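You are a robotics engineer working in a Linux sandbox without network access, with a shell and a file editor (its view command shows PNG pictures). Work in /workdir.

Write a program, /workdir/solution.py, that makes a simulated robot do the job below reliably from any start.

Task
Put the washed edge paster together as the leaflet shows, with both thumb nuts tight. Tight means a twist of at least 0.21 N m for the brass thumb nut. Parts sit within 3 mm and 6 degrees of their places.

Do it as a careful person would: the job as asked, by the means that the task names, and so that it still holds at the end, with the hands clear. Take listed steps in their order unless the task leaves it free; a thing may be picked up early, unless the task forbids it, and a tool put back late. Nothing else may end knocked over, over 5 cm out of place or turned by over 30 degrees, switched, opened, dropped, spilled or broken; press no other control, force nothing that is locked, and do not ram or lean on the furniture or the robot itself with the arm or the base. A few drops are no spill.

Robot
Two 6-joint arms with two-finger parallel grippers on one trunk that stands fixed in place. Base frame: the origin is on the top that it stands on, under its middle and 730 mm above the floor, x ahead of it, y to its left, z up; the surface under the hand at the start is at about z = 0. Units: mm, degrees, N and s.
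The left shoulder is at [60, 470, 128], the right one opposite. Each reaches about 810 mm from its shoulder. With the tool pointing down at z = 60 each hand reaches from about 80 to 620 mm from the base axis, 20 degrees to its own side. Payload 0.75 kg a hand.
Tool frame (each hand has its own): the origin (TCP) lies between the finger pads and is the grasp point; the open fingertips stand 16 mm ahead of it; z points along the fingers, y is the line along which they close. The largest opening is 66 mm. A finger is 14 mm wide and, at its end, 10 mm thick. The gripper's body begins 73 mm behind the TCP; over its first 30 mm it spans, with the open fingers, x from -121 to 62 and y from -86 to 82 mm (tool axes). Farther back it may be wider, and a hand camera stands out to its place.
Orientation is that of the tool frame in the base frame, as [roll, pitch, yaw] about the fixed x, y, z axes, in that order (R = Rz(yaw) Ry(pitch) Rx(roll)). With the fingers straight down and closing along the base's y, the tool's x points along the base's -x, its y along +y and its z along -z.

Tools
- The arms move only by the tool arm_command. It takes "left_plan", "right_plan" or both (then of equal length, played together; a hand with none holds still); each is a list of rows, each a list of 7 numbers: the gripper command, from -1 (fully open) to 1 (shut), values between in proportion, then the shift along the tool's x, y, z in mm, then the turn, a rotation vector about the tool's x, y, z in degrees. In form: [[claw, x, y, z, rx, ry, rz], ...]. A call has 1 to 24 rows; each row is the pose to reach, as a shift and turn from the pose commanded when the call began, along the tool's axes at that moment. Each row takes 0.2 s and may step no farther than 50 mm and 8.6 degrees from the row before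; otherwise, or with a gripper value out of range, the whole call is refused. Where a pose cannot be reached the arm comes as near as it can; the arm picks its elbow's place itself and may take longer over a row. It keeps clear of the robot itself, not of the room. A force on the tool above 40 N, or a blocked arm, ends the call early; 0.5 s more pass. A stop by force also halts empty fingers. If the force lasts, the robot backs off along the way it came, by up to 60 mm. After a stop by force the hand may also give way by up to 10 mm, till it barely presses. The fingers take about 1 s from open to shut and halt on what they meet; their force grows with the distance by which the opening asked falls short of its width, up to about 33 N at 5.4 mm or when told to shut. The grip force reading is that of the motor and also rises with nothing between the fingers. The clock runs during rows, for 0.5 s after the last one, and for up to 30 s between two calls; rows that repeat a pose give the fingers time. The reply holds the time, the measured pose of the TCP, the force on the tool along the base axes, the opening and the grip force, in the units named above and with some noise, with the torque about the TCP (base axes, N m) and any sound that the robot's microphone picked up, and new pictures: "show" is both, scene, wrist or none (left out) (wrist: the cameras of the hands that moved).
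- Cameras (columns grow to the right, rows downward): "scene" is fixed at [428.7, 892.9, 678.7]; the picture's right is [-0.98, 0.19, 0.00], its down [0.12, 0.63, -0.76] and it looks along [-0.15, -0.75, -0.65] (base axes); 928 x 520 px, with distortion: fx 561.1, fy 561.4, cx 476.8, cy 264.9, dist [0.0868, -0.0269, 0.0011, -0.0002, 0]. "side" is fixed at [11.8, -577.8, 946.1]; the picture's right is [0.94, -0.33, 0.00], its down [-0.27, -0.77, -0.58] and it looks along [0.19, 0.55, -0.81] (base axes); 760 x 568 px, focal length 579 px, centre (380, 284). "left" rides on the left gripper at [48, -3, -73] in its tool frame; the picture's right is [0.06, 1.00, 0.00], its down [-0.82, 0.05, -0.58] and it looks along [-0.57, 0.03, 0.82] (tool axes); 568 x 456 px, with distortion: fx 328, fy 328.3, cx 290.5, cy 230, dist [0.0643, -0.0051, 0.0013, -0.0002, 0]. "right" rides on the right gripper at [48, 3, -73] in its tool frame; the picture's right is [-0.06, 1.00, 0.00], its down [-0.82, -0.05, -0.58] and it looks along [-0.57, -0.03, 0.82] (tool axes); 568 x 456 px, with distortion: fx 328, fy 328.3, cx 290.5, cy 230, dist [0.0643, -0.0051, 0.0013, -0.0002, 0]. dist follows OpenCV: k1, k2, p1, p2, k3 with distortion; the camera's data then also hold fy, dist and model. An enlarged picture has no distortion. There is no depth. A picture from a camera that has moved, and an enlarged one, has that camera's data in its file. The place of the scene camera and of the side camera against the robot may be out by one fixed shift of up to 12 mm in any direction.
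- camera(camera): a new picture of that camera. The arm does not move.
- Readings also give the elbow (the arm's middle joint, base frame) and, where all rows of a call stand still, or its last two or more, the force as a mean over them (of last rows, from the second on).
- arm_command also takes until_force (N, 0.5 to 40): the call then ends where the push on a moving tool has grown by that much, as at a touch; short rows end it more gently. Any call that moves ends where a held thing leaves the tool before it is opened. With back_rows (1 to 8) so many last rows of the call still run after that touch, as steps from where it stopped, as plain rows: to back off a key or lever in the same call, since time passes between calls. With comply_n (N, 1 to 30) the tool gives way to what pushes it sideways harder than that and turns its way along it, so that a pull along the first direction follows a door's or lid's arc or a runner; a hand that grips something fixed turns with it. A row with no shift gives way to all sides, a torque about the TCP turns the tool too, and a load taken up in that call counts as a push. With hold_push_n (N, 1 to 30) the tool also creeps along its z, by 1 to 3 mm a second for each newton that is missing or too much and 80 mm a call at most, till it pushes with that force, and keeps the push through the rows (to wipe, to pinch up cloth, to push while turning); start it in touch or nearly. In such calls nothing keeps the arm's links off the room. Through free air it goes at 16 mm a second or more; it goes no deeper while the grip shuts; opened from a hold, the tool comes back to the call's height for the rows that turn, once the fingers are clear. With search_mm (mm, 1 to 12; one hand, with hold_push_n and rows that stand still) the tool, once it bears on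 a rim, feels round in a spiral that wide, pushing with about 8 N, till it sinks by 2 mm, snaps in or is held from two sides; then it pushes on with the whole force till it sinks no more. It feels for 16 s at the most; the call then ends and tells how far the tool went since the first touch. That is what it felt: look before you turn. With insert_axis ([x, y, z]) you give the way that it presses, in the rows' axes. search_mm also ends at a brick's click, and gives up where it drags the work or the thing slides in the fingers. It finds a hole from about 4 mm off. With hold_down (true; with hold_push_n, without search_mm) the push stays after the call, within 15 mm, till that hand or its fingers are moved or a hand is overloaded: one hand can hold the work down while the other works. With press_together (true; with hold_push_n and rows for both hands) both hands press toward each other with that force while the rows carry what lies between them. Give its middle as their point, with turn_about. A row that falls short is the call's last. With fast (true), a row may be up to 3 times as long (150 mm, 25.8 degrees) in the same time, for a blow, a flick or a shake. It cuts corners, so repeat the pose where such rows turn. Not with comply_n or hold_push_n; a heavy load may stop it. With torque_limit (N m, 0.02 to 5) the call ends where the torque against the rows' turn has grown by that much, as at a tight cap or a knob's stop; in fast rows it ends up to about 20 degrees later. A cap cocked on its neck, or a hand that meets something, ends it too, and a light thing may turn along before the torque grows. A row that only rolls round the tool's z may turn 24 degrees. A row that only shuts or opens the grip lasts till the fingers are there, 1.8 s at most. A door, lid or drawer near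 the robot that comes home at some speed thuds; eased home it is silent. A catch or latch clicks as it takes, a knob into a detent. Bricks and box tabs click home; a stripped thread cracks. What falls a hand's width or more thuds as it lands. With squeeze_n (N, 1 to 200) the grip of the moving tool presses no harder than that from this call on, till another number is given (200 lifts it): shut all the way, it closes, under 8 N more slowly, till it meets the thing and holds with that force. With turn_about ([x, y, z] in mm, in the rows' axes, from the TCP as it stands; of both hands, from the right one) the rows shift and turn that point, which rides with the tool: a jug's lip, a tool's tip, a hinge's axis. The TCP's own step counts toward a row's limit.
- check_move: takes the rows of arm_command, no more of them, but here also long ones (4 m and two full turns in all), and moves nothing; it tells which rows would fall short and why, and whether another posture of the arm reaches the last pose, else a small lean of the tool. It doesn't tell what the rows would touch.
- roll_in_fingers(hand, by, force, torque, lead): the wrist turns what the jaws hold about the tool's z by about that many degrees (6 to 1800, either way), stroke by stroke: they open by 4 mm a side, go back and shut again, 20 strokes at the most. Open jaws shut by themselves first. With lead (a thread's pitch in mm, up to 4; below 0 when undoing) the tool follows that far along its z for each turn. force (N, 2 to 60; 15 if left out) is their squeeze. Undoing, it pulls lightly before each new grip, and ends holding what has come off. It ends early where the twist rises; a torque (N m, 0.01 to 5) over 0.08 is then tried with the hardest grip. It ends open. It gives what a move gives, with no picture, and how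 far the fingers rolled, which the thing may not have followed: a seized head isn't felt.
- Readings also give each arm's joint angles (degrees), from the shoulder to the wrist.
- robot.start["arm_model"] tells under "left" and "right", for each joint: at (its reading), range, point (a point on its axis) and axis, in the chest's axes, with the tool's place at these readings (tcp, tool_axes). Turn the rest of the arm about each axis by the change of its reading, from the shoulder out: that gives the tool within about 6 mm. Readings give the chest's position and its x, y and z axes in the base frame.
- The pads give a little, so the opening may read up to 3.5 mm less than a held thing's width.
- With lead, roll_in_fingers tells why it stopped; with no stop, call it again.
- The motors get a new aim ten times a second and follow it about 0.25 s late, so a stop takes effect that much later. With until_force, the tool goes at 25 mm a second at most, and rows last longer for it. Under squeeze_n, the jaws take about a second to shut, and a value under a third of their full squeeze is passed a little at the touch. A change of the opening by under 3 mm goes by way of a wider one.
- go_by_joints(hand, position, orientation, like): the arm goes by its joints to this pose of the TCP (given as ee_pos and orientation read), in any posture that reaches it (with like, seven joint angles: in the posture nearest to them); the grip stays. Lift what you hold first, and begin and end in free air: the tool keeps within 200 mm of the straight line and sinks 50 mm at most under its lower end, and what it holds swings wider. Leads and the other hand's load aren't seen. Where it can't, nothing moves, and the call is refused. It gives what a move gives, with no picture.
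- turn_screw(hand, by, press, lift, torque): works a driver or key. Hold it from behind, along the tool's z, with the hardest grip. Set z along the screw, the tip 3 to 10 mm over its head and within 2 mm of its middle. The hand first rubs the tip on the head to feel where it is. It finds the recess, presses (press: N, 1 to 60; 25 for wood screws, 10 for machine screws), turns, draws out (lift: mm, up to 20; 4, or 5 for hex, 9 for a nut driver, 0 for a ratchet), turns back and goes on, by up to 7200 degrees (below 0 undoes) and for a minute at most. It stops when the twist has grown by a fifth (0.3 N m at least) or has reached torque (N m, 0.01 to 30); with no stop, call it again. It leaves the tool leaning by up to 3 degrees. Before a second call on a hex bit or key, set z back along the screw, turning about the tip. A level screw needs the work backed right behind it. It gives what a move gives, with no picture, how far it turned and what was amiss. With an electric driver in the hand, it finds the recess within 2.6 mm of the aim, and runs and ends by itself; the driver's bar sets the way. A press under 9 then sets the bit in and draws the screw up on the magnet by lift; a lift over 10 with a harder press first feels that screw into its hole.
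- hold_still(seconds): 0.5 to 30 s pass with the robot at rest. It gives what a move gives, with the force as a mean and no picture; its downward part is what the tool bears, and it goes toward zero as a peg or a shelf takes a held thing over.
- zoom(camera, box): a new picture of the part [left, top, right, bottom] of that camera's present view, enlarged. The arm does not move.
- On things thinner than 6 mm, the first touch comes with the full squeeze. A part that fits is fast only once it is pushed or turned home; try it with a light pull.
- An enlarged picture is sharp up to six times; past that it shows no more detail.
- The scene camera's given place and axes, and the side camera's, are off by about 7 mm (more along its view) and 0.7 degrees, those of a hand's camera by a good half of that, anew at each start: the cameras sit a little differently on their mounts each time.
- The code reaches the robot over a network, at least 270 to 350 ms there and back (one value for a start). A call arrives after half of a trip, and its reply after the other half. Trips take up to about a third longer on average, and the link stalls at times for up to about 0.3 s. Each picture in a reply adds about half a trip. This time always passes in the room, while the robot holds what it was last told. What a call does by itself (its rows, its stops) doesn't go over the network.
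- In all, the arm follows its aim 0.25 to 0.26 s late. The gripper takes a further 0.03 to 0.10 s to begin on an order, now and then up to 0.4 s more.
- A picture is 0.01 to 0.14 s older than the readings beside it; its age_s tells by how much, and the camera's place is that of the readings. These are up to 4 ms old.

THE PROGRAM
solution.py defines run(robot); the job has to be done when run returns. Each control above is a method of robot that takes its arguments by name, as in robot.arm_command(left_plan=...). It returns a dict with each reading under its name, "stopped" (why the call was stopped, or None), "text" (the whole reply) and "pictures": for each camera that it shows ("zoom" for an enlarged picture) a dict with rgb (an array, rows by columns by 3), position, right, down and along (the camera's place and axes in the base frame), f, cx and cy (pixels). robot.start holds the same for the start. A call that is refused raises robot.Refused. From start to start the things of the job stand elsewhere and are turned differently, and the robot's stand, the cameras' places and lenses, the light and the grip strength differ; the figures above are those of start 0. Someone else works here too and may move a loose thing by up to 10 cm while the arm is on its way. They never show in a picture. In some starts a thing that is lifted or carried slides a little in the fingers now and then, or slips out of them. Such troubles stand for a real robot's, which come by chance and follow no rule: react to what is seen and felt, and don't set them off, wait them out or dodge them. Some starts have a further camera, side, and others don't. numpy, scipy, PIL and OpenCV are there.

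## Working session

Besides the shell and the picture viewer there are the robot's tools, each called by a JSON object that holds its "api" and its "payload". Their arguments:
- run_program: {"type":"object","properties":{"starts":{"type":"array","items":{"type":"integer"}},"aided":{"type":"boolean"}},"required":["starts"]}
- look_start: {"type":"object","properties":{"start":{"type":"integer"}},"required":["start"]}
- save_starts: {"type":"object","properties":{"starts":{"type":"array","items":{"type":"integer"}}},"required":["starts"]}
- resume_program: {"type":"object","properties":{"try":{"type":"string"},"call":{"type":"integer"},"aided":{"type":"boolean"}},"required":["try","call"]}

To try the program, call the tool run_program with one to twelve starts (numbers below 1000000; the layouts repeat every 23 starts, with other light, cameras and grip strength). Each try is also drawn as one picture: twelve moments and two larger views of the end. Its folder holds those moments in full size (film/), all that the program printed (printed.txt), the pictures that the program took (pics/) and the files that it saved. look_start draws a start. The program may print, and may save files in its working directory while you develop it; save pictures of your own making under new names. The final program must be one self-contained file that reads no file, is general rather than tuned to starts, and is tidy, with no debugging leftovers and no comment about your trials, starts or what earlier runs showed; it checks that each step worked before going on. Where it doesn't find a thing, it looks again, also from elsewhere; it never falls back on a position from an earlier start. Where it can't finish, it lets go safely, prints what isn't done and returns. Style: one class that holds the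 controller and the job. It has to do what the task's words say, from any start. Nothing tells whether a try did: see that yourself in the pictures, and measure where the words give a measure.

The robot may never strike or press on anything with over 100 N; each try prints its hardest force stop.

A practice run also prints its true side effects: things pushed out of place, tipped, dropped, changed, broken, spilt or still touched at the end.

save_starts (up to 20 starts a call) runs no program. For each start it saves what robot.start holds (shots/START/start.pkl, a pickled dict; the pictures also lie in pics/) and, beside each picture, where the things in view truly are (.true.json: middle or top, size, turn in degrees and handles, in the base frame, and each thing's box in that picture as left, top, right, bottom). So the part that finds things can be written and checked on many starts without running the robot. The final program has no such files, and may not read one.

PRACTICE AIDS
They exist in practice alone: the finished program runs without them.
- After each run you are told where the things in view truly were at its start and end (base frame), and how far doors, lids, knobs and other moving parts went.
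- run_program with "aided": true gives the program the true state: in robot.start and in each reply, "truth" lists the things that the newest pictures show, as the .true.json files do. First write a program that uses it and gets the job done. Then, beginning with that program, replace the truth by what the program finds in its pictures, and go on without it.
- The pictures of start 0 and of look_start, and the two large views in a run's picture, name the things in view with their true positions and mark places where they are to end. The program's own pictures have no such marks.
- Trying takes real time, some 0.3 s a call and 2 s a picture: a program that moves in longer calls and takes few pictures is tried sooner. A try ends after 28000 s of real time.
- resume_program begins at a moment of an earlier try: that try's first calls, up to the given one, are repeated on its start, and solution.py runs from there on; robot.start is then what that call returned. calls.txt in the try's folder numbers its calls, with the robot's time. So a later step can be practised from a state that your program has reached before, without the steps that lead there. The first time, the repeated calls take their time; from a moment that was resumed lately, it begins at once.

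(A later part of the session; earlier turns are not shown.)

```bash
cd /workdir; cat src/g_job.py
```

```text
# ---------------------------------------------------------------- the robot and its job

class EdgePasterJob:
    def __init__(self, robot):
        self.robot = robot
        self.troubles = (RuntimeError, ValueError, robot.Refused)
        self.arms = [make_arm(hand, robot.start) for hand in ("left", "right")]
        self.frame = None
        self.things = []
        self.shunned = []
        self.mirages = []
        self.lost_at = {}
        self.frame_in_doubt = False

    # ------------------------------------------------------------ moving

    def note(self, reply):
        for arm in self.arms:
            arm.reading = read_joints(reply, arm.hand, arm.drawn_shoulder)
            arm.opening = max(reply[arm.hand + "_opening"], 0.0)
        return reply

    def resume(self, arm, reply):
        """After a call that moved the arm by itself, take its aim to be where it stands."""
        sag = gravity_sag(arm.reading)
        measured = "commanded pose is now the measured one" in reply["text"]
        arm.intent, arm.aim = arm.reading, arm.reading - (0 if measured else sag)
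        arm.leaning, arm.adrift = np.sign(sag) * measured, True

    def anchor(self, arm):
        """Rows tell only changes of the aim. In free air, tell the arm the aim itself, and bend a straight elbow."""
        bend = (40 - arm.reading[2]) / (TUCKED[2] - arm.reading[2]) if arm.reading[2] < LOWEST[2] else 0.0
        joints = np.clip(arm.reading + bend * (TUCKED - arm.reading) * (0, 1, 1, 0, 1, 0), LOWEST, HIGHEST)
        aim = joints - gravity_sag(joints)
        tool = tool_pose(arm.drawn_shoulder, aim)
        try:
            self.note(self.robot.go_by_joints(
                hand=arm.hand, position=tool[:3, 3].tolist(),
                orientation=Rotation.from_matrix(tool[:3, :3]).as_euler("xyz", degrees=True).tolist(),
                like=np.insert(aim * JOINT_SIGNS[arm.hand], 2, 0).tolist()))
        except self.robot.Refused:
            return
        arm.aim, arm.leaning, arm.adrift = aim, np.zeros(6), False

    def play(self, arm, rows, **limit):
        """Play rows. Being stopped is a trouble unless a limit asked for it, and so is falling short."""
        reply = self.note(self.robot.arm_command(**{arm.hand + "_plan": rows}, show="none", **limit))
        short = "out of reach" in reply["text"]
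        if reply["stopped"] or short:
            self.resume(arm, reply)
        if short or (reply["stopped"] and not limit):
            raise RuntimeError(f"the {arm.hand} hand was held up: {reply['stopped'] or 'out of reach'}")
        return reply

    def permits(self, arm, tool, opening):
        """Whether the robot lets the hand come down to this pose. It is asked where that is near its own body."""
        inward = toward_body(arm, tool, opening)
        if inward is None:
            return True
        down = [lean_into_reach(arm, shift(*4 * inward) @ lifted(arm, tool, height))
                for height in (140, 105, 80, 60, 45, 32, 22, 14, 7, 0)]
        if any(joints is None for joints in down):
            return False
        for other in self.arms:
            self.park(other)
        back, claw = inv(tool_pose(arm.drawn_shoulder, arm.aim)), 1 - 2 * opening / WIDE_OPEN
        rows = [[claw] + to_step(back @ tool_pose(arm.drawn_shoulder, joints - gravity_sag(joints))).tolist()
                for joints in [*np.linspace(arm.reading, down[0], 14)[1:-1], *down]]
        return "fall short" not in self.robot.check_move(**{arm.hand + "_plan": rows})["text"]

    def send(self, arm, aims):
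        """Play these joint aims, one a row."""
        for first in range(0, len(aims), 22):
            back, batch = inv(tool_pose(arm.drawn_shoulder, arm.aim)), aims[first:first + 22]
            self.play(arm, [[arm.claw] + to_step(back @ tool_pose(arm.drawn_shoulder, aim)).tolist() for aim in batch])
            arm.aim = batch[-1]

    def follow(self, arm, path, pace=30.0, touching=False):
        """Lead the joints along a path, at most pace mm a row, aiming past it by their sag and friction.

        In free air the path starts from the readings. In touch it starts from what was last intended, so that
        the arm keeps pressing."""
        start = farthest = arm.intent if touching else arm.reading
        lead, aims = arm.aim + gravity_sag(start) - start, [arm.aim]
        trust = np.where(np.abs(path[-1] - start) > JOINT_PLAY, 0.0 if touching else 0.6, 0.0)
        for joints in path:
            ahead = joints - farthest
            turns = (np.abs(ahead) > JOINT_PLAY) & (ahead * arm.leaning <= 0)
            arm.leaning = np.where(turns, np.sign(ahead), arm.leaning)
            farthest = np.where(ahead * arm.leaning > 0, joints, farthest)
            slack = np.where(turns, 1.0, trust) * (arm.leaning * friction_lag(joints) - lead)
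            if len(aims) == 1 and np.any(turns):
                aims.append(arm.aim + 0.8 * slack)
            lead, trust = lead + slack, 0.0
            aims.append(joints - gravity_sag(joints) + lead)
        arm.intent = path[-1]
        self.send(arm, paced(arm, np.array(aims), pace))

    def relax(self, arm):
        """Stop pressing, so that the hand does not spring away when it lets go."""
        self.send(arm, paced(arm, np.array([arm.aim, arm.reading - gravity_sag(arm.reading)]), 8.0))
        arm.intent, arm.leaning = arm.reading, np.zeros(6)

    def glide(self, arm, tool, pace=12.0, touching=False):
        """Move the tool in a straight line."""
        start = tool_at(arm, arm.intent if touching else arm.reading)
        step = to_step(inv(start) @ tool)
        count = int(max(np.linalg.norm(step[:3]) / 8, np.linalg.norm(step[3:]) / 6)) + 1
        path = [lean_into_reach(arm, start @ from_step(step * (k + 1) / count)) for k in range(count)]
        if any(joints is None for joints in path):
            raise RuntimeError(f"the {arm.hand} hand cannot reach there")
        self.follow(arm, path, pace, touching)

    def ease(self, arm, tool, point=FINGERTIP * Z):
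        """Make a last small correction."""
        goal = fine_step(arm, tool, point)
        if goal is None:
            raise RuntimeError(f"the {arm.hand} hand cannot reach there")
        self.follow(arm, [goal], 6.0)

    def travel(self, arm, goal):
        if goal is None:
            raise RuntimeError(f"the {arm.hand} hand cannot reach there")
        if arm.adrift and underside(arm, arm.reading) > 130:
            self.anchor(arm)
        self.follow(arm, find_route(arm, goal, self.obstacles(arm.load)))

    def set_jaws(self, arm, opening):
        arm.claw = float(np.clip(1 - 2 * opening / WIDE_OPEN, -1, 1))
        self.note(self.robot.arm_command(**{arm.hand + "_plan": [[arm.claw] + [0] * 6]}, show="none"))

    def open_wide(self, arm):
        if not arm.load and (arm.claw > -1 or arm.opening < WIDE_OPEN - 2):
            self.rise(arm)
            self.set_jaws(arm, WIDE_OPEN)

    def rise(self, arm):
        """Go up, above everything on the table."""
        path = climb(arm, arm.reading, CRUISE_HEIGHT)[1:]
        if path:
            self.follow(arm, path, 12.0)

    def park(self, arm):
        if np.abs(arm.reading - TUCKED).max() > 5:
            self.travel(arm, TUCKED)

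    def take_turn(self, arm):
        for other in self.arms:
            if other is not arm:
                self.park(other)

    def obstacles(self, *but):
        things = [(thing.kind.shape, thing.pose) for thing in self.things if not any(thing is other for other in but)]
        if not self.known(LEAFLET):
            things.append((BACK_OF_TABLE, np.eye(4)))
        return things + [(MAST, np.eye(4))] + [(PEDESTAL, arm.shoulder) for arm in self.arms]

    # ------------------------------------------------------------ looking

    def known(self, kind):
        return [thing for thing in self.things if thing.kind is kind]

    def loose(self):
        return [thing for thing in self.things if not thing.seat and len(thing.kind.grasps)]

    def screens(self, *but):
        return [(shape, pose, 0.7) for shape, pose in self.obstacles(*but) if shape is not BACK_OF_TABLE]

    def look(self, arm):
        view = make_view(self.robot.camera(camera=arm.hand)["pictures"][arm.hand])
        joints = solve_joints(arm.drawn_shoulder, view.pose @ inv(arm.drawn_mount))
        shot = place_shot(Record(view=view, arm=arm, joints=joints, opening=round(arm.opening)))
        if arm.load:
            arm.load.pose = shot.tool @ arm.load.in_hand
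        return shot

    def look_around(self, arm, places, shots, need, distance):
        """Add pictures, one at a time, until the places have been seen that well."""
        for _ in range(6):
            wanted = np.full(len(places), need)
            for shot in shots:
                shown = sight(shot.arm, shot.camera[None], places)[0]
                for thing in self.known(FRAME) + self.known(LEAFLET):
                    back = inv(thing.pose)
                    shown *= ~hidden_by(thing.kind.shape, carry(back, shot.camera[:3, 3]), carry(back, places + 5 * Z))
                wanted -= shown
            goal = next_view(arm, places, wanted, distance, self.obstacles())
            if goal is None:
                return
            self.take_turn(arm)
            self.open_wide(arm)
            self.travel(arm, goal)
            shots.append(self.look(arm))
            yield shots[-1]

    def look_over(self, places, shots, need, distance):
        """Let each arm look at the places on its side."""
        for arm in sorted(self.arms, key=lambda arm: -np.abs(arm.reading - TUCKED).max()):
            reach = np.linalg.norm(places[:, :2] - arm.shoulder[:2, 3], axis=1)
            own = (places[:, 1] * np.sign(arm.shoulder[1, 3]) >= 0) & (reach > 120) & (reach < 680)
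            if own.any():
                list(self.look_around(arm, places[own], shots, need, distance))

    def fit(self, shot, thing, spread, guess=None):
        return fit_shape([(shot.view, shot.camera, [shot.fingers] + self.screens(thing))], thing.kind.shape,
                         thing.pose if guess is None else guess, spread)

    def refit(self, shot, thing, narrow, wide, guess=None):
        """Fit a thing that has most likely stayed within the narrow spread, but may have slipped within the wide."""
        stayed = self.fit(shot, thing, narrow, guess)
        slipped = self.fit(shot, thing, wide, guess)
        return slipped if slipped.support > stayed.support + 0.12 else stayed

    def find_frame(self, arm, shots):
        """Look around until a picture shows the frame, and take its rough pose from that."""
        middle = TABLE[np.linalg.norm(TABLE[:, :2] - (290, 0), axis=1) < 230]
        for shot in self.look_around(arm, middle, [], 2.0, 410):
            shots.append(shot)
            guesses = [proposal.pose @ half for proposal in propose([shot], FRAME, FRAME.rests, [])[:2]
                       for half in HALF_TURNS]
            fits = [fit_shape([(shot.view, shot.camera, [shot.fingers])], FRAME.shape, guess,
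                              spread_of((5, 5, 12), 3.0)) for guess in guesses]
            best = max(fits, key=lambda fit: fit.support, default=None)
            print("frame:", [round(fit.support, 2) for fit in fits])
            if best and best.support > 0.58 and best.count > 200:
                ray = best.pose[:3, 3] - shot.camera[:3, 3]
                return shift(*best.pose[:3, 3] - ray * best.pose[2, 3] / ray[2]) @ turn(Z, yaw_of(best.pose))
        return None

    def circle_frame(self, arm):
        """Pictures of the frame from six postures that differ as much as may be."""
        self.take_turn(arm)
        self.open_wide(arm)
        postures = looking_postures(arm, [self.frame.pose[:3, 3] + 30 * Z], (290, 340), (0, 15, 32))[0]
        chosen, apart, shots = [], 1000 - strain(arm, postures), []
        for _ in range(6):
            joints = first_free(arm, postures[np.argsort(-apart)], self.obstacles())
            if joints is None:
                raise RuntimeError(f"the {arm.hand} hand cannot get a look at the frame")
            chosen.append(joints)
            apart = np.minimum(apart, np.linalg.norm((postures - joints) * (1, 1, 1, 1, 1, 0.3), axis=1))
        while chosen:
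            self.travel(arm, chosen.pop(int(np.argmin([np.abs(goal - arm.reading).max() for goal in chosen]))))
            shots.append(self.look(arm))
        return shots

    def calibrate(self, arm, shots, sightings):
        """Learn how the camera sits on the hand from the fingertips, and how the arm truly stands from the frame."""
        arm.mount = find_mount([shot.view for shot in shots], arm.drawn_mount)
        before = len(sightings)
        self.frame.pose, covariance = fit_errors(self.arms, sightings, self.frame.pose)
        for shot in shots:
            effects = error_effects(self.arms, arm, shot.joints, self.frame.pose)
            spread = root_of(effects @ covariance @ effects.T + np.diag([2] * 3 + [0.2] * 3))
            fit = self.fit(place_shot(shot), self.frame, spread)
            print(f"{arm.hand} calibration: {fit.support:.2f}", to_step(inv(self.frame.pose) @ fit.pose).round(1))
            if fit.support > 0.5:
                sightings.append((arm, shot.joints, inv(shot.camera) @ fit.pose, fit.covariance))
                self.frame.pose, covariance = fit_errors(self.arms, sightings, self.frame.pose)
        print(f"{arm.hand} errors {np.linalg.norm(arm.errors):.1f}", self.frame.pose[:2, 3], yaw_of(self.frame.pose))
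        return len(sightings) - before >= 4 and np.linalg.norm(arm.errors) < 8

    def survey(self):
        """Find the frame, calibrate both arms on it, and find everything else."""
        for first in self.arms * 2:
            shots, sightings, self.things = [], [], []
            pose = self.find_frame(first, shots)
            if pose is None:
                continue
            self.frame = make_thing(FRAME, pose)
            self.things.append(self.frame)
            for arm in sorted(self.arms, key=lambda arm: arm is not first):
                shots += self.circle_frame(arm)
                if not self.calibrate(arm, shots[-6:], sightings):
                    break
            else:
                shots = [place_shot(shot) for shot in shots]
                for need in (1.0, 2.0, 3.0):
                    self.look_over(TABLE, shots, need, 410)
                    if self.take_stock(shots, STOCK, int(need > 1)):
                        break
                return True
            for arm in self.arms:
                with_errors(arm, 0 * arm.errors)
        raise RuntimeError("the frame was not found")

    def take_stock(self, shots, stock, effort):
        """Find in the pictures what is missing of the stock. Tells whether all of it is known now."""
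        for kind, count in stock:
            while len(self.known(kind)) < count:
                fit = find_kind(shots, kind, self.screens(), self.mirages, max(effort, kind is NUT))
< truncated lines 294-612 >
...tool)
            if joints is None or (options and path_gap(arm, [joints], obstacles) < 20):
                continue
            there = tool_at(arm, joints)
            screens = self.screens(self.frame, arm.load) + [
                (arm.load.kind.shape, there @ arm.load.in_hand, 0.7), (finger_shape(round(arm.opening)), there, 1.0)]
            back = inv(there @ arm.mount)
            edges = visible_edges(arm.lens, FRAME.shape, back @ self.frame.pose,
                                  [(shape, back @ pose, margin) for shape, pose, margin in screens])
            options.append((np.abs(FRAME.shape.edge.along[edges.index[edges.outer], :2]).sum(axis=0).min(), joints))
            if options[-1][0] > 35:
                break
        print("  vantage", [round(option[0]) for option in options])
        return max(options, key=lambda option: option[0], default=(0, None))[1]

    def look_at_seat(self, arm, seat_pose):
        """See where the load and the frame are, and that the hand will have room with the load as it is held."""
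        shot, thing = self.look(arm), arm.load
        self.check_load(shot, arm)
        self.refit_frame(shot)
        tool = seat_pose() @ inv(thing.in_hand)
        print("  room", round(gap_to(self.obstacles(thing), hand_shape(release_opening(thing.kind, thing.grasp)), tool), 1))
        if not np.isfinite(room_cost(arm, tool, release_opening(thing.kind, thing.grasp), self.obstacles(thing), -2.0)):
            raise RuntimeError(f"the {thing.kind.name} has slid too far in the fingers")
        return shot

    def insert(self, arm, seat, twin, entry):
        """Carry the load over its seat, see that the frame is still there, and set the load in."""
        thing = arm.load
        above = functools.partial(self.seat_pose, seat, twin)
        high = max(entry + 24, 132 - lowest_point(thing.kind.shape, twin))
        self.travel(arm, self.vantage(arm, above(high) @ inv(thing.in_hand)))
        self.look_at_seat(arm, above)
        if np.linalg.norm(self.load_miss(arm, above(high))[:2]) > 4:
            self.bring_load(arm, above(high), 20.0)
        for offsets in TRIALS:
            self.bring_load(arm, above(entry + 13), 12.0)
            shot = self.look_at_seat(arm, above)
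            for offset in offsets:
                aside = shift(*shot.tool[:2, :2] @ offset)
                if self.enter(arm, aside @ above(entry)):
                    if self.sink(arm, above(seat[2] + 1.5)):
                        self.let_go(arm)
                        thing.pose, thing.seat, thing.twin, thing.arm = above(), seat, twin, arm
                        return
                    break
            self.relax(arm)
        self.frame_in_doubt = True
        self.shunned.append(above() @ thing.kind.grasps[thing.grasp])
        raise RuntimeError(f"the {thing.kind.name} does not go in")

    def measure_seated(self, thing, arm, spread, content=lambda pose: True):
        """Fit a part that has been set into the frame: from above it and then, unless content with that, from aside."""
        self.take_turn(arm)
        self.rise(arm)
        self.open_wide(arm)
        steps, pose, plainest = [], thing.pose, 0.0
        for attempt in range(5):
            if attempt:
                postures = looking_postures(arm, [thing.pose[:3, 3]], (200, 250), (20, 35))[0]
                change = np.abs(postures - arm.reading).max(axis=1)
                self.travel(arm, first_free(arm, postures[np.argsort(np.abs(change - 80))], self.obstacles()))
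            shot = self.look(arm)
            self.refit_frame(shot)
            fit = self.refit(shot, thing, spread, 3.5 * spread)
            print(f"  seated {thing.kind.name}: {fit.support:.2f} of {fit.count}",
                  to_step(inv(thing.pose) @ fit.pose).round(1))
            plainest = max(plainest, fit.support)
            if fit.support > 0.42 and fit.count > 30:
                steps.append(to_step(inv(thing.pose) @ fit.pose))
                pose = thing.pose @ from_step(np.median(steps, axis=0))
                if content(pose) or len(steps) == 3:
                    break
        if plainest < (0.42 if thing.kind.colour in GREYS else 0.28):
            self.forget(thing)
            raise RuntimeError(f"the {thing.kind.name} is not in its place")
        return pose

    def sits_right(self, thing, pose):
        place, slack = self.seat_pose(thing.seat, thing.twin), 1 + 0.12 * min(thing.resets, 2)
        x, y, z = (pose - place)[:3, 3]
        return (np.linalg.norm([x, y, max(z, 0)]) < 2.4 * slack
                and np.linalg.norm(to_step(inv(place) @ pose)[3:]) < 4.5 * slack)

    def check_seated(self, thing, entry):
        """See that a part sits in its place. If it does not, take it up and set it in again."""
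        arm, kind, content = thing.arm, thing.kind, functools.partial(self.sits_right, thing)
        thing.pose = self.measure_seated(thing, arm, spread_of((1, 1, 1.5), 1.5), content)
        if content(thing.pose):
            thing.pose, thing.done = self.seat_pose(thing.seat, thing.twin), True
            return
        thing.resets += 1
        print(f"The {kind.name} does not sit right.")
        tool = thing.pose @ kind.grasps[thing.grasp]
        self.set_jaws(arm, release_opening(kind, thing.grasp) + 3)
        self.travel(arm, lean_into_reach(arm, raised(tool, 128 - lowest_point(hand_shape(WIDE_OPEN), tool))))
        self.grip(arm, thing, release_opening(kind, thing.grasp) + 3)
        self.bring_load(arm, raised(thing.pose, entry + 15 - thing.seat[2]))
        self.insert(arm, thing.seat, thing.twin, entry)

    # ------------------------------------------------------------ the nuts

    def roll(self, arm, degrees, step, **limit):
        """Turn the wrist alone, by at most 24 steps. Gives the twist that then opposes tightening."""
        count = min(int(abs(degrees) / step) + 1, 24)
        degrees = float(np.clip(degrees, -count * step, count * step))
        rows = [[arm.claw, 0, 0, 0, 0, 0, degrees * (k + 1) / count] for k in range(count)]
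        reply = self.play(arm, rows, **limit)
        if not reply["stopped"]:
            arm.aim, arm.intent = arm.aim + degrees * np.eye(6)[5], arm.reading
        return Record(stopped=reply["stopped"],
                      twist=-tool_at(arm, arm.reading)[:3, 2] @ reply[arm.hand + "_wrist_torque"])

    def nut_grip(self, nut, foot):
        return self.frame.pose @ shift(nut.seat[0], nut.seat[1], foot + 6.5 + FINGERTIP) @ DOWN

    def plan_strokes(self, nut):
        """The arm that best reaches a nut from above, and the widest span through which its wrist can turn there."""
        options = []
        for arm in self.arms:
            tool = self.nut_grip(nut, nut.seat[2])
            postures = [lean_into_reach(arm, tool @ turn(Z, half), 9.0) for half in (0, 180)]
            for joints in [joints for joints in postures if joints is not None][:1]:
                spans = [[]]
                for wrist in range(-160, 161, 10):
                    pose = tool_at(arm, np.r_[joints[:5], wrist])
                    if (gap_to(self.obstacles(nut), hand_shape(NUT_OPENING), pose, 10.0) > 6
                            and clear_of_body(arm, pose, NUT_OPENING)):
                        spans[-1].append(wrist)
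                    else:
                        spans.append([])
                span = max(spans, key=len)
                if len(span) > 8:
                    cost = strain(arm, np.r_[joints[:5], 0]) + 20 / len(span) + 500 * (1 + pose[2, 2])
                    options.append(Record(arm=arm, cost=cost, first=span[0], last=span[-1],
                                          start=np.r_[joints[:5], span[0]]))
        if not options:
            raise RuntimeError("no hand can turn the thumb nut")
        return cheapest(options)

    def centre_on_nut(self, arm, nut, foot, heights=()):
        """Bring the open fingers round the nut, by way of these heights over it, without turning the wrist."""
        for tries, height in enumerate([*heights, 0, 0, 0, 0, 0, 0], -len(heights)):
            tool, now = raised(self.nut_grip(nut, foot), height), tool_at(arm, arm.reading)
            tool = tool @ turn(Z, yaw_of(inv(tool) @ now))
            miss, slack = (now - tool)[:3, 3], 1 + 0.3 * max(tries, 0)
            print("    at the nut", miss.round(1))
            if np.linalg.norm(miss) > 5:
                self.glide(arm, tool, 6.0)
            elif np.linalg.norm(miss[:2]) > slack or abs(miss[2]) > slack + 0.5:
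                self.ease(arm, tool)
            elif not height:
                return
        raise RuntimeError(f"the {arm.hand} hand does not get round the thumb nut")

    def pull_tight(self, arm, idle, last):
        """Turn on in small steps. Gives the highest twist, beyond that of the idle wrist, that the nut has taken."""
        twists = []
        while arm.aim[5] < last + 3 and len(twists) < 24:
            twists.append(self.roll(arm, 2.5, 24).twist - idle)
            if min(twists[-2:]) > 1.4 * TIGHT or twists[-1] > 2 * TIGHT or (len(twists) > 5 and max(twists) < 0.08):
                break
        print("    twists", np.round(twists, 2))
        return max(twists, default=0.0)

    def screw_down(self, nut):
        """Run a nut down its stud, stroke by stroke, until it is tight, and see that it sits on the keeper plate."""
        strokes = self.plan_strokes(nut)
        arm, foot = strokes.arm, nut.pose[2, 3]
        self.take_turn(arm)
        self.open_wide(arm)
        self.travel(arm, lean_into_reach(arm, raised(tool_at(arm, strokes.start), 30)))
        self.refit_frame(self.look(arm))
        self.set_jaws(arm, NUT_OPENING)
        self.centre_on_nut(arm, nut, foot, (12, 5))
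        idle, turned, twists = [0.05], 0.0, [0.0]
        while max(twists) < 1.4 * TIGHT and sum(twist > 1.15 * TIGHT for twist in twists) < 2 and turned < 8 * 360:
            self.roll(arm, strokes.first - arm.aim[5], 23)
            self.centre_on_nut(arm, nut, foot)
            self.set_jaws(arm, 0)
            if not self.holds(arm, nut):
                break
            start, felt, step = arm.reading[5], Record(stopped=None), 20 if foot > KEEPER_TOP + 2.5 else 8
            while arm.aim[5] < strokes.last - 1 and not felt.stopped:
                felt = self.roll(arm, strokes.last - arm.aim[5], step, torque_limit=0.14)
                print(f"    wrist {arm.reading[5]:.0f} twist {felt.twist:.2f} foot {foot:.1f}")
                if not felt.stopped and felt.twist < 0.15:
                    idle.append(felt.twist)
            if felt.stopped and self.holds(arm, nut):
                twists.append(self.pull_tight(arm, np.median(idle), strokes.last))
            turned += max(arm.reading[5] - start, 120)
            foot = max(foot - THREAD_PITCH * (arm.reading[5] - start) / 360, KEEPER_TOP)
            nut.pose = self.seat_pose(nut.seat, nut.twin, foot)
            self.relax(arm)
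            self.set_jaws(arm, NUT_OPENING)
        self.set_jaws(arm, NUT_OPENING)
        self.glide(arm, raised(tool_at(arm, arm.reading), 20), 6.0)
        foot = self.measure_seated(nut, arm, spread_of((0.3, 0.3, 1.5), 0.5))[2, 3] - self.frame.pose[2, 3]
        nut.pose = self.seat_pose(nut.seat, nut.twin, np.clip(foot, KEEPER_TOP, nut.seat[2]))
        if max(twists) < 1.15 * TIGHT or foot > KEEPER_TOP + 2.5:
            raise RuntimeError("the thumb nut is not tight yet")
        nut.tight = True

    # ------------------------------------------------------------ the job

    def recover(self):
        """After any trouble: both hands empty and above the things, and the frame's place known."""
        for arm in self.arms:
            thing = arm.load
            if thing:
                self.relax(arm)
                if not self.holds(arm, thing):
                    self.drop_load(arm)
            elif arm.claw == 1:
                self.set_jaws(arm, arm.opening + 10)
            self.rise(arm)
            arm.adrift = True
        if self.frame_in_doubt:
            self.find_moved_frame()
            self.frame_in_doubt = False
        for arm in self.arms:
            if arm.load:
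                self.put_down(arm, resting_place(arm, self.obstacles(arm.load)))

    def drop_load(self, arm):
        thing, arm.load = arm.load, None
        thing.pose = tool_at(arm, arm.reading) @ thing.in_hand
        self.forget(thing)

    def advance(self, kind, seats, entry):
        """Do the next thing that a step of the leaflet needs. Tells whether the step is complete."""
        for thing in self.known(kind):
            if thing.seat and not thing.done:
                self.check_seated(thing, entry)
                return False
            if thing.seat and kind is NUT and not thing.tight:
                self.screw_down(thing)
                return False
        seats = [seat for seat in seats if all(thing.seat != seat for thing in self.known(kind))]
        if not seats:
            return True
        if sum(not thing.seat for thing in self.known(kind)) < len(seats):
            self.search(kind)
        things = [thing for thing in self.known(kind) if not thing.seat]
        if not things:
            raise RuntimeError(f"the {kind.name} was not found")
        thing, seat, move = self.plan_move(things, seats, entry)
        if move is None:
            if thing.sought:
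                self.push_free(thing)
            self.forget(thing)
        elif self.pick(thing, move):
            if move.into_frame:
                self.insert(move.arm, seat, inv(self.frame.pose @ shift(*seat)) @ move.leave, entry)
            else:
                self.put_down(move.arm, move.leave)
        return False

    def persist(self, action, tries):
        """Repeat an action until it says that it is complete, recovering from troubles in between."""
        troubles = []
        for _ in range(tries):
            try:
                if troubles:
                    self.recover()
                if action():
                    return True
                troubles = []
            except self.troubles as trouble:
                print(f"Trouble: {trouble}.")
                troubles.append(str(trouble))
            if troubles[-5:] == troubles[-1:] * 5 and troubles:
                break
        return False

    def withdraw(self):
        self.recover()
        for arm in self.arms:
            self.open_wide(arm)
            self.park(arm)
        return True

    def run(self):
        steps = list(STEPS)
        if self.persist(self.survey, 2):
            while steps and self.persist(functools.partial(self.advance, *steps[0]), 8 + 8 * len(steps[0][1])):
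                steps.pop(0)
        self.persist(self.withdraw, 3)
        if steps:
            print("Not done:", ", ".join(kind.name for kind, _, _ in steps))
        else:
            print("The edge paster is put together, and both thumb nuts are tight.")


def run(robot):
    EdgePasterJob(robot).run()
```

```bash
cd /workdir; sed -n 290,615p src/g_job.py
```

```text
        """Find in the pictures what is missing of the stock. Tells whether all of it is known now."""
        for kind, count in stock:
            while len(self.known(kind)) < count:
                fit = find_kind(shots, kind, self.screens(), self.mirages, max(effort, kind is NUT))
                fit = fit or (effort and self.unmask(shots, kind))
                if not fit:
                    break
                self.things.append(make_thing(kind, fit.pose, len(stock) == 1))
        return all(len(self.known(kind)) >= count for kind, count in stock)

    def unmask(self, shots, kind):
        """The fit of a thing that was taken for something else, which is then forgotten; or None."""
        others = [thing for thing in self.loose() if thing.kind is not kind]
        screens = self.screens(*others)
        fit = find_kind(shots, kind, screens, self.mirages, 1)
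        if fit is None:
            return None
        rivals = [other for other in others if gap_between(other.kind.shape, other.pose, kind.shape, fit.pose) < -4]
        qualities = [confirm(shots, rival.kind, rival.pose, screens).quality for rival in rivals]
        if not rivals or max(qualities) > fit.quality - 0.03:
            return None
        for rival in rivals:
            self.forget(rival)
        return fit

    def forget(self, thing):
        self.things = [other for other in self.things if other is not thing]
        self.lost_at[thing.kind.name] = thing.pose[:2, 3]

    def search(self, kind):
        """Look for what is missing of a kind, in ever wider circles round where it was last known to be."""
        shots, stock = [], [entry for entry in STOCK if entry[0] is kind]
        distances = np.linalg.norm(TABLE[:, :2] - self.lost_at.get(kind.name, (250, 0)), axis=1)
        for radius, need, distance in ((130, 1.5, 300), (280, 1.5, 380), (0, 0, 0), (2000, 1.0, 410), (2000, 2.5, 340)):
            if radius:
                self.look_over(TABLE[distances < radius], shots, need, distance)
            else:
                shots += self.circle_frame(self.arms[int(self.frame.pose[1, 3] < 0)])
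            if shots and self.take_stock(shots, stock, 2):
                return

    def find_moved_frame(self):
        """Look from above, with an empty hand, for the frame, which is not where it was."""
        parts, shots, place = [thing for thing in self.things if thing.seat], [], self.frame.pose[:2, 3]
        arm = min(self.arms, key=lambda arm: (bool(arm.load), np.linalg.norm(arm.shoulder[:2, 3] - place)))
        for need in (1.5, 3.0):
            list(self.look_around(arm, TABLE[np.linalg.norm(TABLE[:, :2] - place, axis=1) < 200], shots, need, 380))
            others, fits = self.screens(self.frame, *parts), []
            proposals = propose(shots, FRAME, FRAME.rests, others)[:3]
            for pose in [self.frame.pose] + [proposal.pose for proposal in proposals]:
                mounted = [(part.kind.shape, pose @ inv(self.frame.pose) @ part.pose, 2.0) for part in parts]
                fits.append(confirm(shots, FRAME, pose, others + mounted))
            best = max(fits, key=lambda fit: fit.quality)
            print("  frame again:", [round(fit.quality, 2) for fit in fits], to_step(inv(self.frame.pose) @ best.pose).round(1))
            if best.quality > 0.55:
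                self.move_frame(flattened(best.pose))
                return
        raise RuntimeError("the frame was not found again")

    def move_frame(self, pose):
        change, self.frame.pose = pose @ inv(self.frame.pose), pose
        for thing in self.things:
            if thing.seat:
                thing.pose = change @ thing.pose

    def refit_frame(self, shot):
        """Update the frame's pose, and that of the parts in it, from a close picture."""
        flat = flattened(self.frame.pose)
        narrow, wide = spread_of(0.5, (0.1, 0.1, 0.2)), spread_of((5, 5, 0.7), (0.2, 0.2, 2.5))
        fit = self.refit(shot, self.frame, narrow, wide, flat)
        print(f"  frame: {fit.support:.2f} of {fit.count}", to_step(inv(flat) @ fit.pose).round(1))
        if fit.count < 40:
            return
        if max(fit.support, fit.outer_support - 0.2) < 0.42:
            self.frame_in_doubt = True
            raise RuntimeError("the frame is not where it was")
        self.move_frame(fit.pose)

    def refit_loose(self, shot, thing):
        """Update the pose of a part that lies about where it is thought to."""
        degrees = min(6, 300 / thing.kind.shape.radius)
        fit = self.refit(shot, thing, resting_spread(thing.kind, thing.pose, 4, degrees, 2),
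                         spread_of(6, degrees, shift(*thing.kind.centre)))
        print(f"  {thing.kind.name}: {fit.support:.2f} of {fit.count}", to_step(inv(thing.pose) @ fit.pose).round(1))
        if fit.support < 0.45:
            return False
        thing.pose = fit.pose
        return True

    def refit_load(self, shot, arm):
        """Update how the part sits between the fingers. Tells whether it was seen there, and has not swung round."""
        thing = arm.load
        if not self.holds(arm, thing):
            raise RuntimeError(f"the {thing.kind.name} has left the fingers")
        pads = inv(thing.in_hand) @ shift(PAD_MIDDLE, 0, FINGERTIP - 4)
        wide = spread_of((5, 0.5, 4), (1, 10, 1), pads)
        fit = self.refit(shot, thing, spread_of((1.0, 0.4, 0.5), (0.5, 2.0, 0.5), pads), wide)
        if fit.support < 0.5:
            swung = max((self.fit(shot, thing, wide, thing.pose @ pads @ turn(Y, angle) @ inv(pads))
                         for angle in (-90, -70, -50, -30, 30, 50, 70, 90)), key=lambda fit: fit.support)
            fit = swung if swung.support > max(fit.support + 0.15, 0.5) else fit
        print(f"  held {thing.kind.name}: {fit.support:.2f} of {fit.count}",
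              to_step(inv(shot.tool) @ fit.pose @ inv(thing.in_hand)).round(1), arm.opening)
        if fit.support < 0.3:
            return False
        swing = np.linalg.norm(to_step(inv(thing.pose) @ fit.pose)[3:])
        thing.pose, thing.in_hand = fit.pose, inv(shot.tool) @ fit.pose
        return swing < 40

    def check_load(self, shot, arm):
        if not self.refit_load(shot, arm):
            raise RuntimeError(f"the {arm.load.kind.name} is not in the fingers as it should be")

    # ------------------------------------------------------------ handling parts

    def seat_stops(self, thing, seat, entry):
        kind, obstacles = thing.kind, self.obstacles(thing)
        place, stroke = self.frame.pose @ shift(*seat), entry - seat[2] + 6
        return [make_stop(arm, kind, place, obstacles, self.permits, self.shunned, stroke, True) for arm in self.arms]

    def plan_move(self, things, seats, entry):
        """Pair the loose parts with the free seats. Gives a part, its seat and the next move that brings it nearer."""
        pairs = {}
        for i, thing in enumerate(things):
            sources = [make_stop(arm, thing.kind, thing.pose, self.obstacles(thing), self.permits, self.shunned)
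                       for arm in self.arms]
            for j, seat in enumerate(seats):
                targets = self.seat_stops(thing, seat, entry)
                move = cheapest(best_move(source, target) for source, target in zip(sources, targets))
                pairs[i, j] = Record(thing=thing, seat=seat, sources=sources, targets=targets, move=move,
                                     cost=min(move.cost, 12.0) if move else 12.0)
        pair = pairs[min(pairs, key=lambda key: 1.01 * pairs[key].cost + sum(
            other.cost for (i, j), other in pairs.items() if i != key[0] and j != key[1]))]
        kind, obstacles, move = pair.thing.kind, self.obstacles(pair.thing), pair.move
        if pair.cost > 5:
            relay = relay_moves(pair.sources, pair.targets, obstacles, kind.rests)
            if relay and (move is None or relay.cost + 3 < move.cost):
                move = relay
        move = move or righting_move(pair.sources, obstacles)
        if move:
            print(f"{kind.name}: {move.arm.hand} hand, cost {move.cost:.1f}, to the {'frame' if move.into_frame else 'table'}")
        return pair.thing, pair.seat, move

    def push_free(self, thing):
        """Push a part that no hand can take a little way across the table."""
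        push = plan_push(self.arms, thing.kind, thing.pose, self.obstacles(thing), self.permits)
        if push is None:
            raise RuntimeError(f"no hand can get at the {thing.kind.name}")
        arm = push.arm
        self.take_turn(arm)
        self.rise(arm)
        self.set_jaws(arm, 2)
        self.travel(arm, lean_into_reach(arm, lifted(arm, push.start, 40)))
        self.come_down(arm, raised(push.start, push.press / 2))
        for share in (0.0, 0.5, 1.0):
            self.glide(arm, shift(*share * push.stroke - push.press * Z) @ push.start, 5.0, push.press > 0)
        self.relax(arm)
        self.glide(arm, shift(*0.9 * push.stroke + 10 * Z) @ push.start, 6.0)
        thing.pose = shift(*push.stroke) @ thing.pose
        self.rise(arm)

    def holds(self, arm, thing):
        return -4.5 < arm.opening - thing.kind.widths[thing.grasp] < 2.5

    def come_down(self, arm, tool):
        """Lower the hand to this pose from not far above it, and stop if it meets something on the way."""
        for height in (max(tool_at(arm, arm.reading)[2, 3] - tool[2, 3] - 12, 12), 12, 6, 2):
            if height < 12 or tool_at(arm, arm.reading)[2, 3] > tool[2, 3] + height + 3:
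                self.glide(arm, lifted(arm, tool, height))
            if np.linalg.norm((tool_at(arm, arm.reading) - lifted(arm, tool, height))[:3, 3]) > 5 + height / 3:
                raise RuntimeError(f"something is in the way of the {arm.hand} hand")
        self.ease(arm, raised(tool, 0.4))

    def grip(self, arm, thing, opening):
        """Come down on a part from just above it, and shut the fingers on it."""
        grasp = thing.kind.grasps[thing.grasp]
        tool = thing.pose @ grasp
        self.set_jaws(arm, opening)
        self.come_down(arm, tool)
        print("  at the part", to_step(inv(tool) @ tool_at(arm, arm.reading)).round(1))
        self.set_jaws(arm, 0)
        print(f"  closed to {arm.opening:.1f} on {thing.kind.widths[thing.grasp]}")
        if not self.holds(arm, thing):
            self.set_jaws(arm, opening)
            raise RuntimeError(f"the fingers missed the {thing.kind.name}")
        miss = to_step(inv(tool_at(arm, arm.reading)) @ tool) * (1, 0, 1, 0, 1, 0)
        thing.in_hand, arm.load = from_step(miss) @ inv(grasp), thing

    def look_closely(self, arm, thing):
        """Hold the open hand as near over a part as there is room, and update its pose and its neighbours'."""
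        kind, hand, obstacles = thing.kind, hand_shape(WIDE_OPEN), self.obstacles(thing)
        tool = thing.pose @ kind.grasps[thing.grasp]
        least = highest_point(kind.shape, thing.pose) + 25 - lowest_point(hand, tool)
        rise = max([least] + [height + 10 for height in least + np.arange(0, 90, 10)
                              if gap_to(obstacles, hand, lifted(arm, tool, height)) < 6])
        self.take_turn(arm)
        self.open_wide(arm)
        self.travel(arm, lean_into_reach(arm, lifted(arm, tool, rise)))
        shot = self.look(arm)
        if not self.refit_loose(shot, thing):
            self.mirages.append(thing)
            raise RuntimeError(f"the {kind.name} is not where it was")
        for other in self.loose() + self.known(CRADLE):
            if other is not thing and gap_between(hand, tool, other.kind.shape, other.pose) < 10:
                self.refit_loose(shot, other)
        return shot

    def pick(self, thing, move):
        """Take a part up, unless a close look shows that the plan does not hold. Tells whether it did."""
        arm, kind, opening = move.arm, thing.kind, approach_opening(thing.kind, move.grasp)
        thing.pose, thing.grasp = move.take, move.grasp
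        try:
            shot = self.look_closely(arm, thing)
            upward, tool = thing.pose[2, 2], thing.pose @ kind.grasps[move.grasp]
            if kind is TROUGH and abs(upward) > 0.95 and looks_hollow(shot, thing.pose) != (upward > 0):
                thing.pose = thing.pose @ shift(z=kind.shape.high[2]) @ turn(X, 180)
                return False
            if not np.isfinite(room_cost(arm, tool, opening, self.obstacles(thing), 0.0)):
                self.shunned.append(move.take @ kind.grasps[move.grasp])
                return False
            self.grip(arm, thing, opening)
        except self.troubles:
            self.shunned.append(move.take @ kind.grasps[move.grasp])
            self.forget(thing)
            raise
        thing.origin = thing.pose
        self.glide(arm, lifted(arm, thing.pose @ inv(thing.in_hand), 22), 8.0)
        self.check_load(self.look(arm), arm)
        return True

    def load_miss(self, arm, pose):
        """The step, in base axes, from the pose that the load should have to the one that it has."""
        held = tool_at(arm, arm.reading) @ arm.load.in_hand
        return np.r_[held[:3, 3] - pose[:3, 3], to_step(held @ inv(pose))[3:]]

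    def bring_load(self, arm, pose, pace=6.0, touching=False):
        self.glide(arm, pose @ inv(arm.load.in_hand), pace, touching)
        print(f"    z {pose[2, 3]:.1f} miss", self.load_miss(arm, pose).round(1))

    def let_go(self, arm):
        thing = arm.load
        thing.pose = tool_at(arm, arm.reading) @ thing.in_hand
        self.relax(arm)
        self.set_jaws(arm, release_opening(thing.kind, thing.grasp))
        arm.load = None
        rise = highest_point(thing.kind.shape, thing.pose) + 8 - underside(arm, arm.reading)
        self.glide(arm, raised(tool_at(arm, arm.reading), rise), 6.0)

    def put_down(self, arm, pose):
        thing = arm.load
        self.travel(arm, lean_into_reach(arm, raised(pose, 30) @ inv(thing.in_hand)))
        as_planned = self.refit_load(self.look(arm), arm)
        if not as_planned:
            pose = raised(thing.pose, -lowest_point(thing.kind.shape, thing.pose))
        for height in (16, 8, 3, -1.5):
            self.bring_load(arm, raised(pose, height))
            if self.load_miss(arm, raised(pose, height))[2] > 6.5:
                break
        self.let_go(arm)
        thing.pose, thing.seat, thing.sought = shift(*(thing.pose - pose)[:2, 3]) @ pose, None, False
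        if height > 0 or not as_planned:
            self.forget(thing)

    def load_effects(self, arm):
        return tool_effects(arm.shoulder, arm.reading + arm.zeros, arm.load.in_hand[:3, 3])

    def line_up(self, arm, pose):
        """Hold the load just so far over a pose, and so far aside, that the shoulder alone will bring it there."""
        effects = self.load_effects(arm)
        arc = effects[:3, 1] / effects[2, 1]
        self.bring_load(arm, shift(*5 * arc) @ pose)
        for tries in range(5):
            miss = self.load_miss(arm, pose)
            print("    lining up", (miss[:3] - arc * miss[2] * (1, 1, 0)).round(1), miss[3:].round(1))
            if np.linalg.norm(miss[:2] - arc[:2] * miss[2]) < 0.45 + 0.05 * tries and 0.8 < miss[2] < 5.5:
                break
            hover = shift(*arc * (miss[2] if 1.5 < miss[2] < 4.5 else 3.5)) @ pose
            self.ease(arm, hover @ inv(arm.load.in_hand), arm.load.in_hand[:3, 3])

    def dip(self, arm, pose, press, sway=0.0):
        """Lower the load toward press mm under a pose, and tell by how much it got under it.

        Only the shoulder presses, so that the load does not skid where it bears. The wrist may sway it from finger to
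        finger, since that does not turn it between the pads."""
        effects, goal = self.load_effects(arm), arm.reading - gravity_sag(arm.reading)
        goal[1] += friction_lag(arm.reading)[1] - (self.load_miss(arm, pose)[2] + press) / effects[2, 1]
        aims = np.linspace(arm.aim, goal, 13 if sway else 3)[1:]
        if sway:
            way = np.linalg.solve(effects[[0, 1, 5], 3:], np.r_[tool_at(arm, arm.reading)[:2, 1], 0])
            phases = np.linspace(0, 4 * np.pi, 13)[1:]
            aims[:, 3:] += np.outer(sway * np.sin(phases), way) + np.outer(np.sin(phases / 2), (0, 0, 1))
        self.send(arm, aims)
        arm.intent, arm.leaning = arm.reading, np.eye(6)[1]
        print(f"    dip {press} {sway} z {pose[2, 3]:.1f}", self.load_miss(arm, pose).round(1))
        return -self.load_miss(arm, pose)[2]

    def enter(self, arm, pose):
        """Try to get the load past the lip on which it would bear in this pose."""
        self.line_up(arm, pose)
        depth = self.dip(arm, pose, 4.5)
        if depth < 3:
            depth = self.dip(arm, pose, 4, 3.5)
        if 1.2 < depth < 3:
            depth = self.dip(arm, pose, 6.5)
        return depth >= 3

    def sink(self, arm, pose):
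        """Press the load, which the frame now guides, down to a pose. Tells whether it got there."""
        self.bring_load(arm, raised(pose, -2), 4.0, True)
        for press, sway in ((4, 0), (4, 4), (6, 5), (7, 0)):
            if self.load_miss(arm, pose)[2] < 0:
                break
            self.dip(arm, raised(pose, max(self.load_miss(arm, pose)[2] - 3, 0)), press, sway)
        return self.load_miss(arm, pose)[2] < 0

    def seat_pose(self, seat, twin, height=None):
        return self.frame.pose @ shift(seat[0], seat[1], seat[2] if height is None else height) @ twin

    def vantage(self, arm, tool):
        """A posture level with this pose of the tool, and near it, from which edges of the frame show both ways."""
        options, obstacles = [], self.obstacles(arm.load)
        for offset in ((0, 0), (40, 0), (40, 40), (40, -40), (80, 0), (80, 50), (80, -50), (0, 60), (0, -60)):
            joints = lean_into_reach(arm, shift(*tool[:2, :2] @ offset) @ tool)
            if joints is None or (options and path_gap(arm, [joints], obstacles) < 20):
                continue
            there = tool_at(arm, joints)
```

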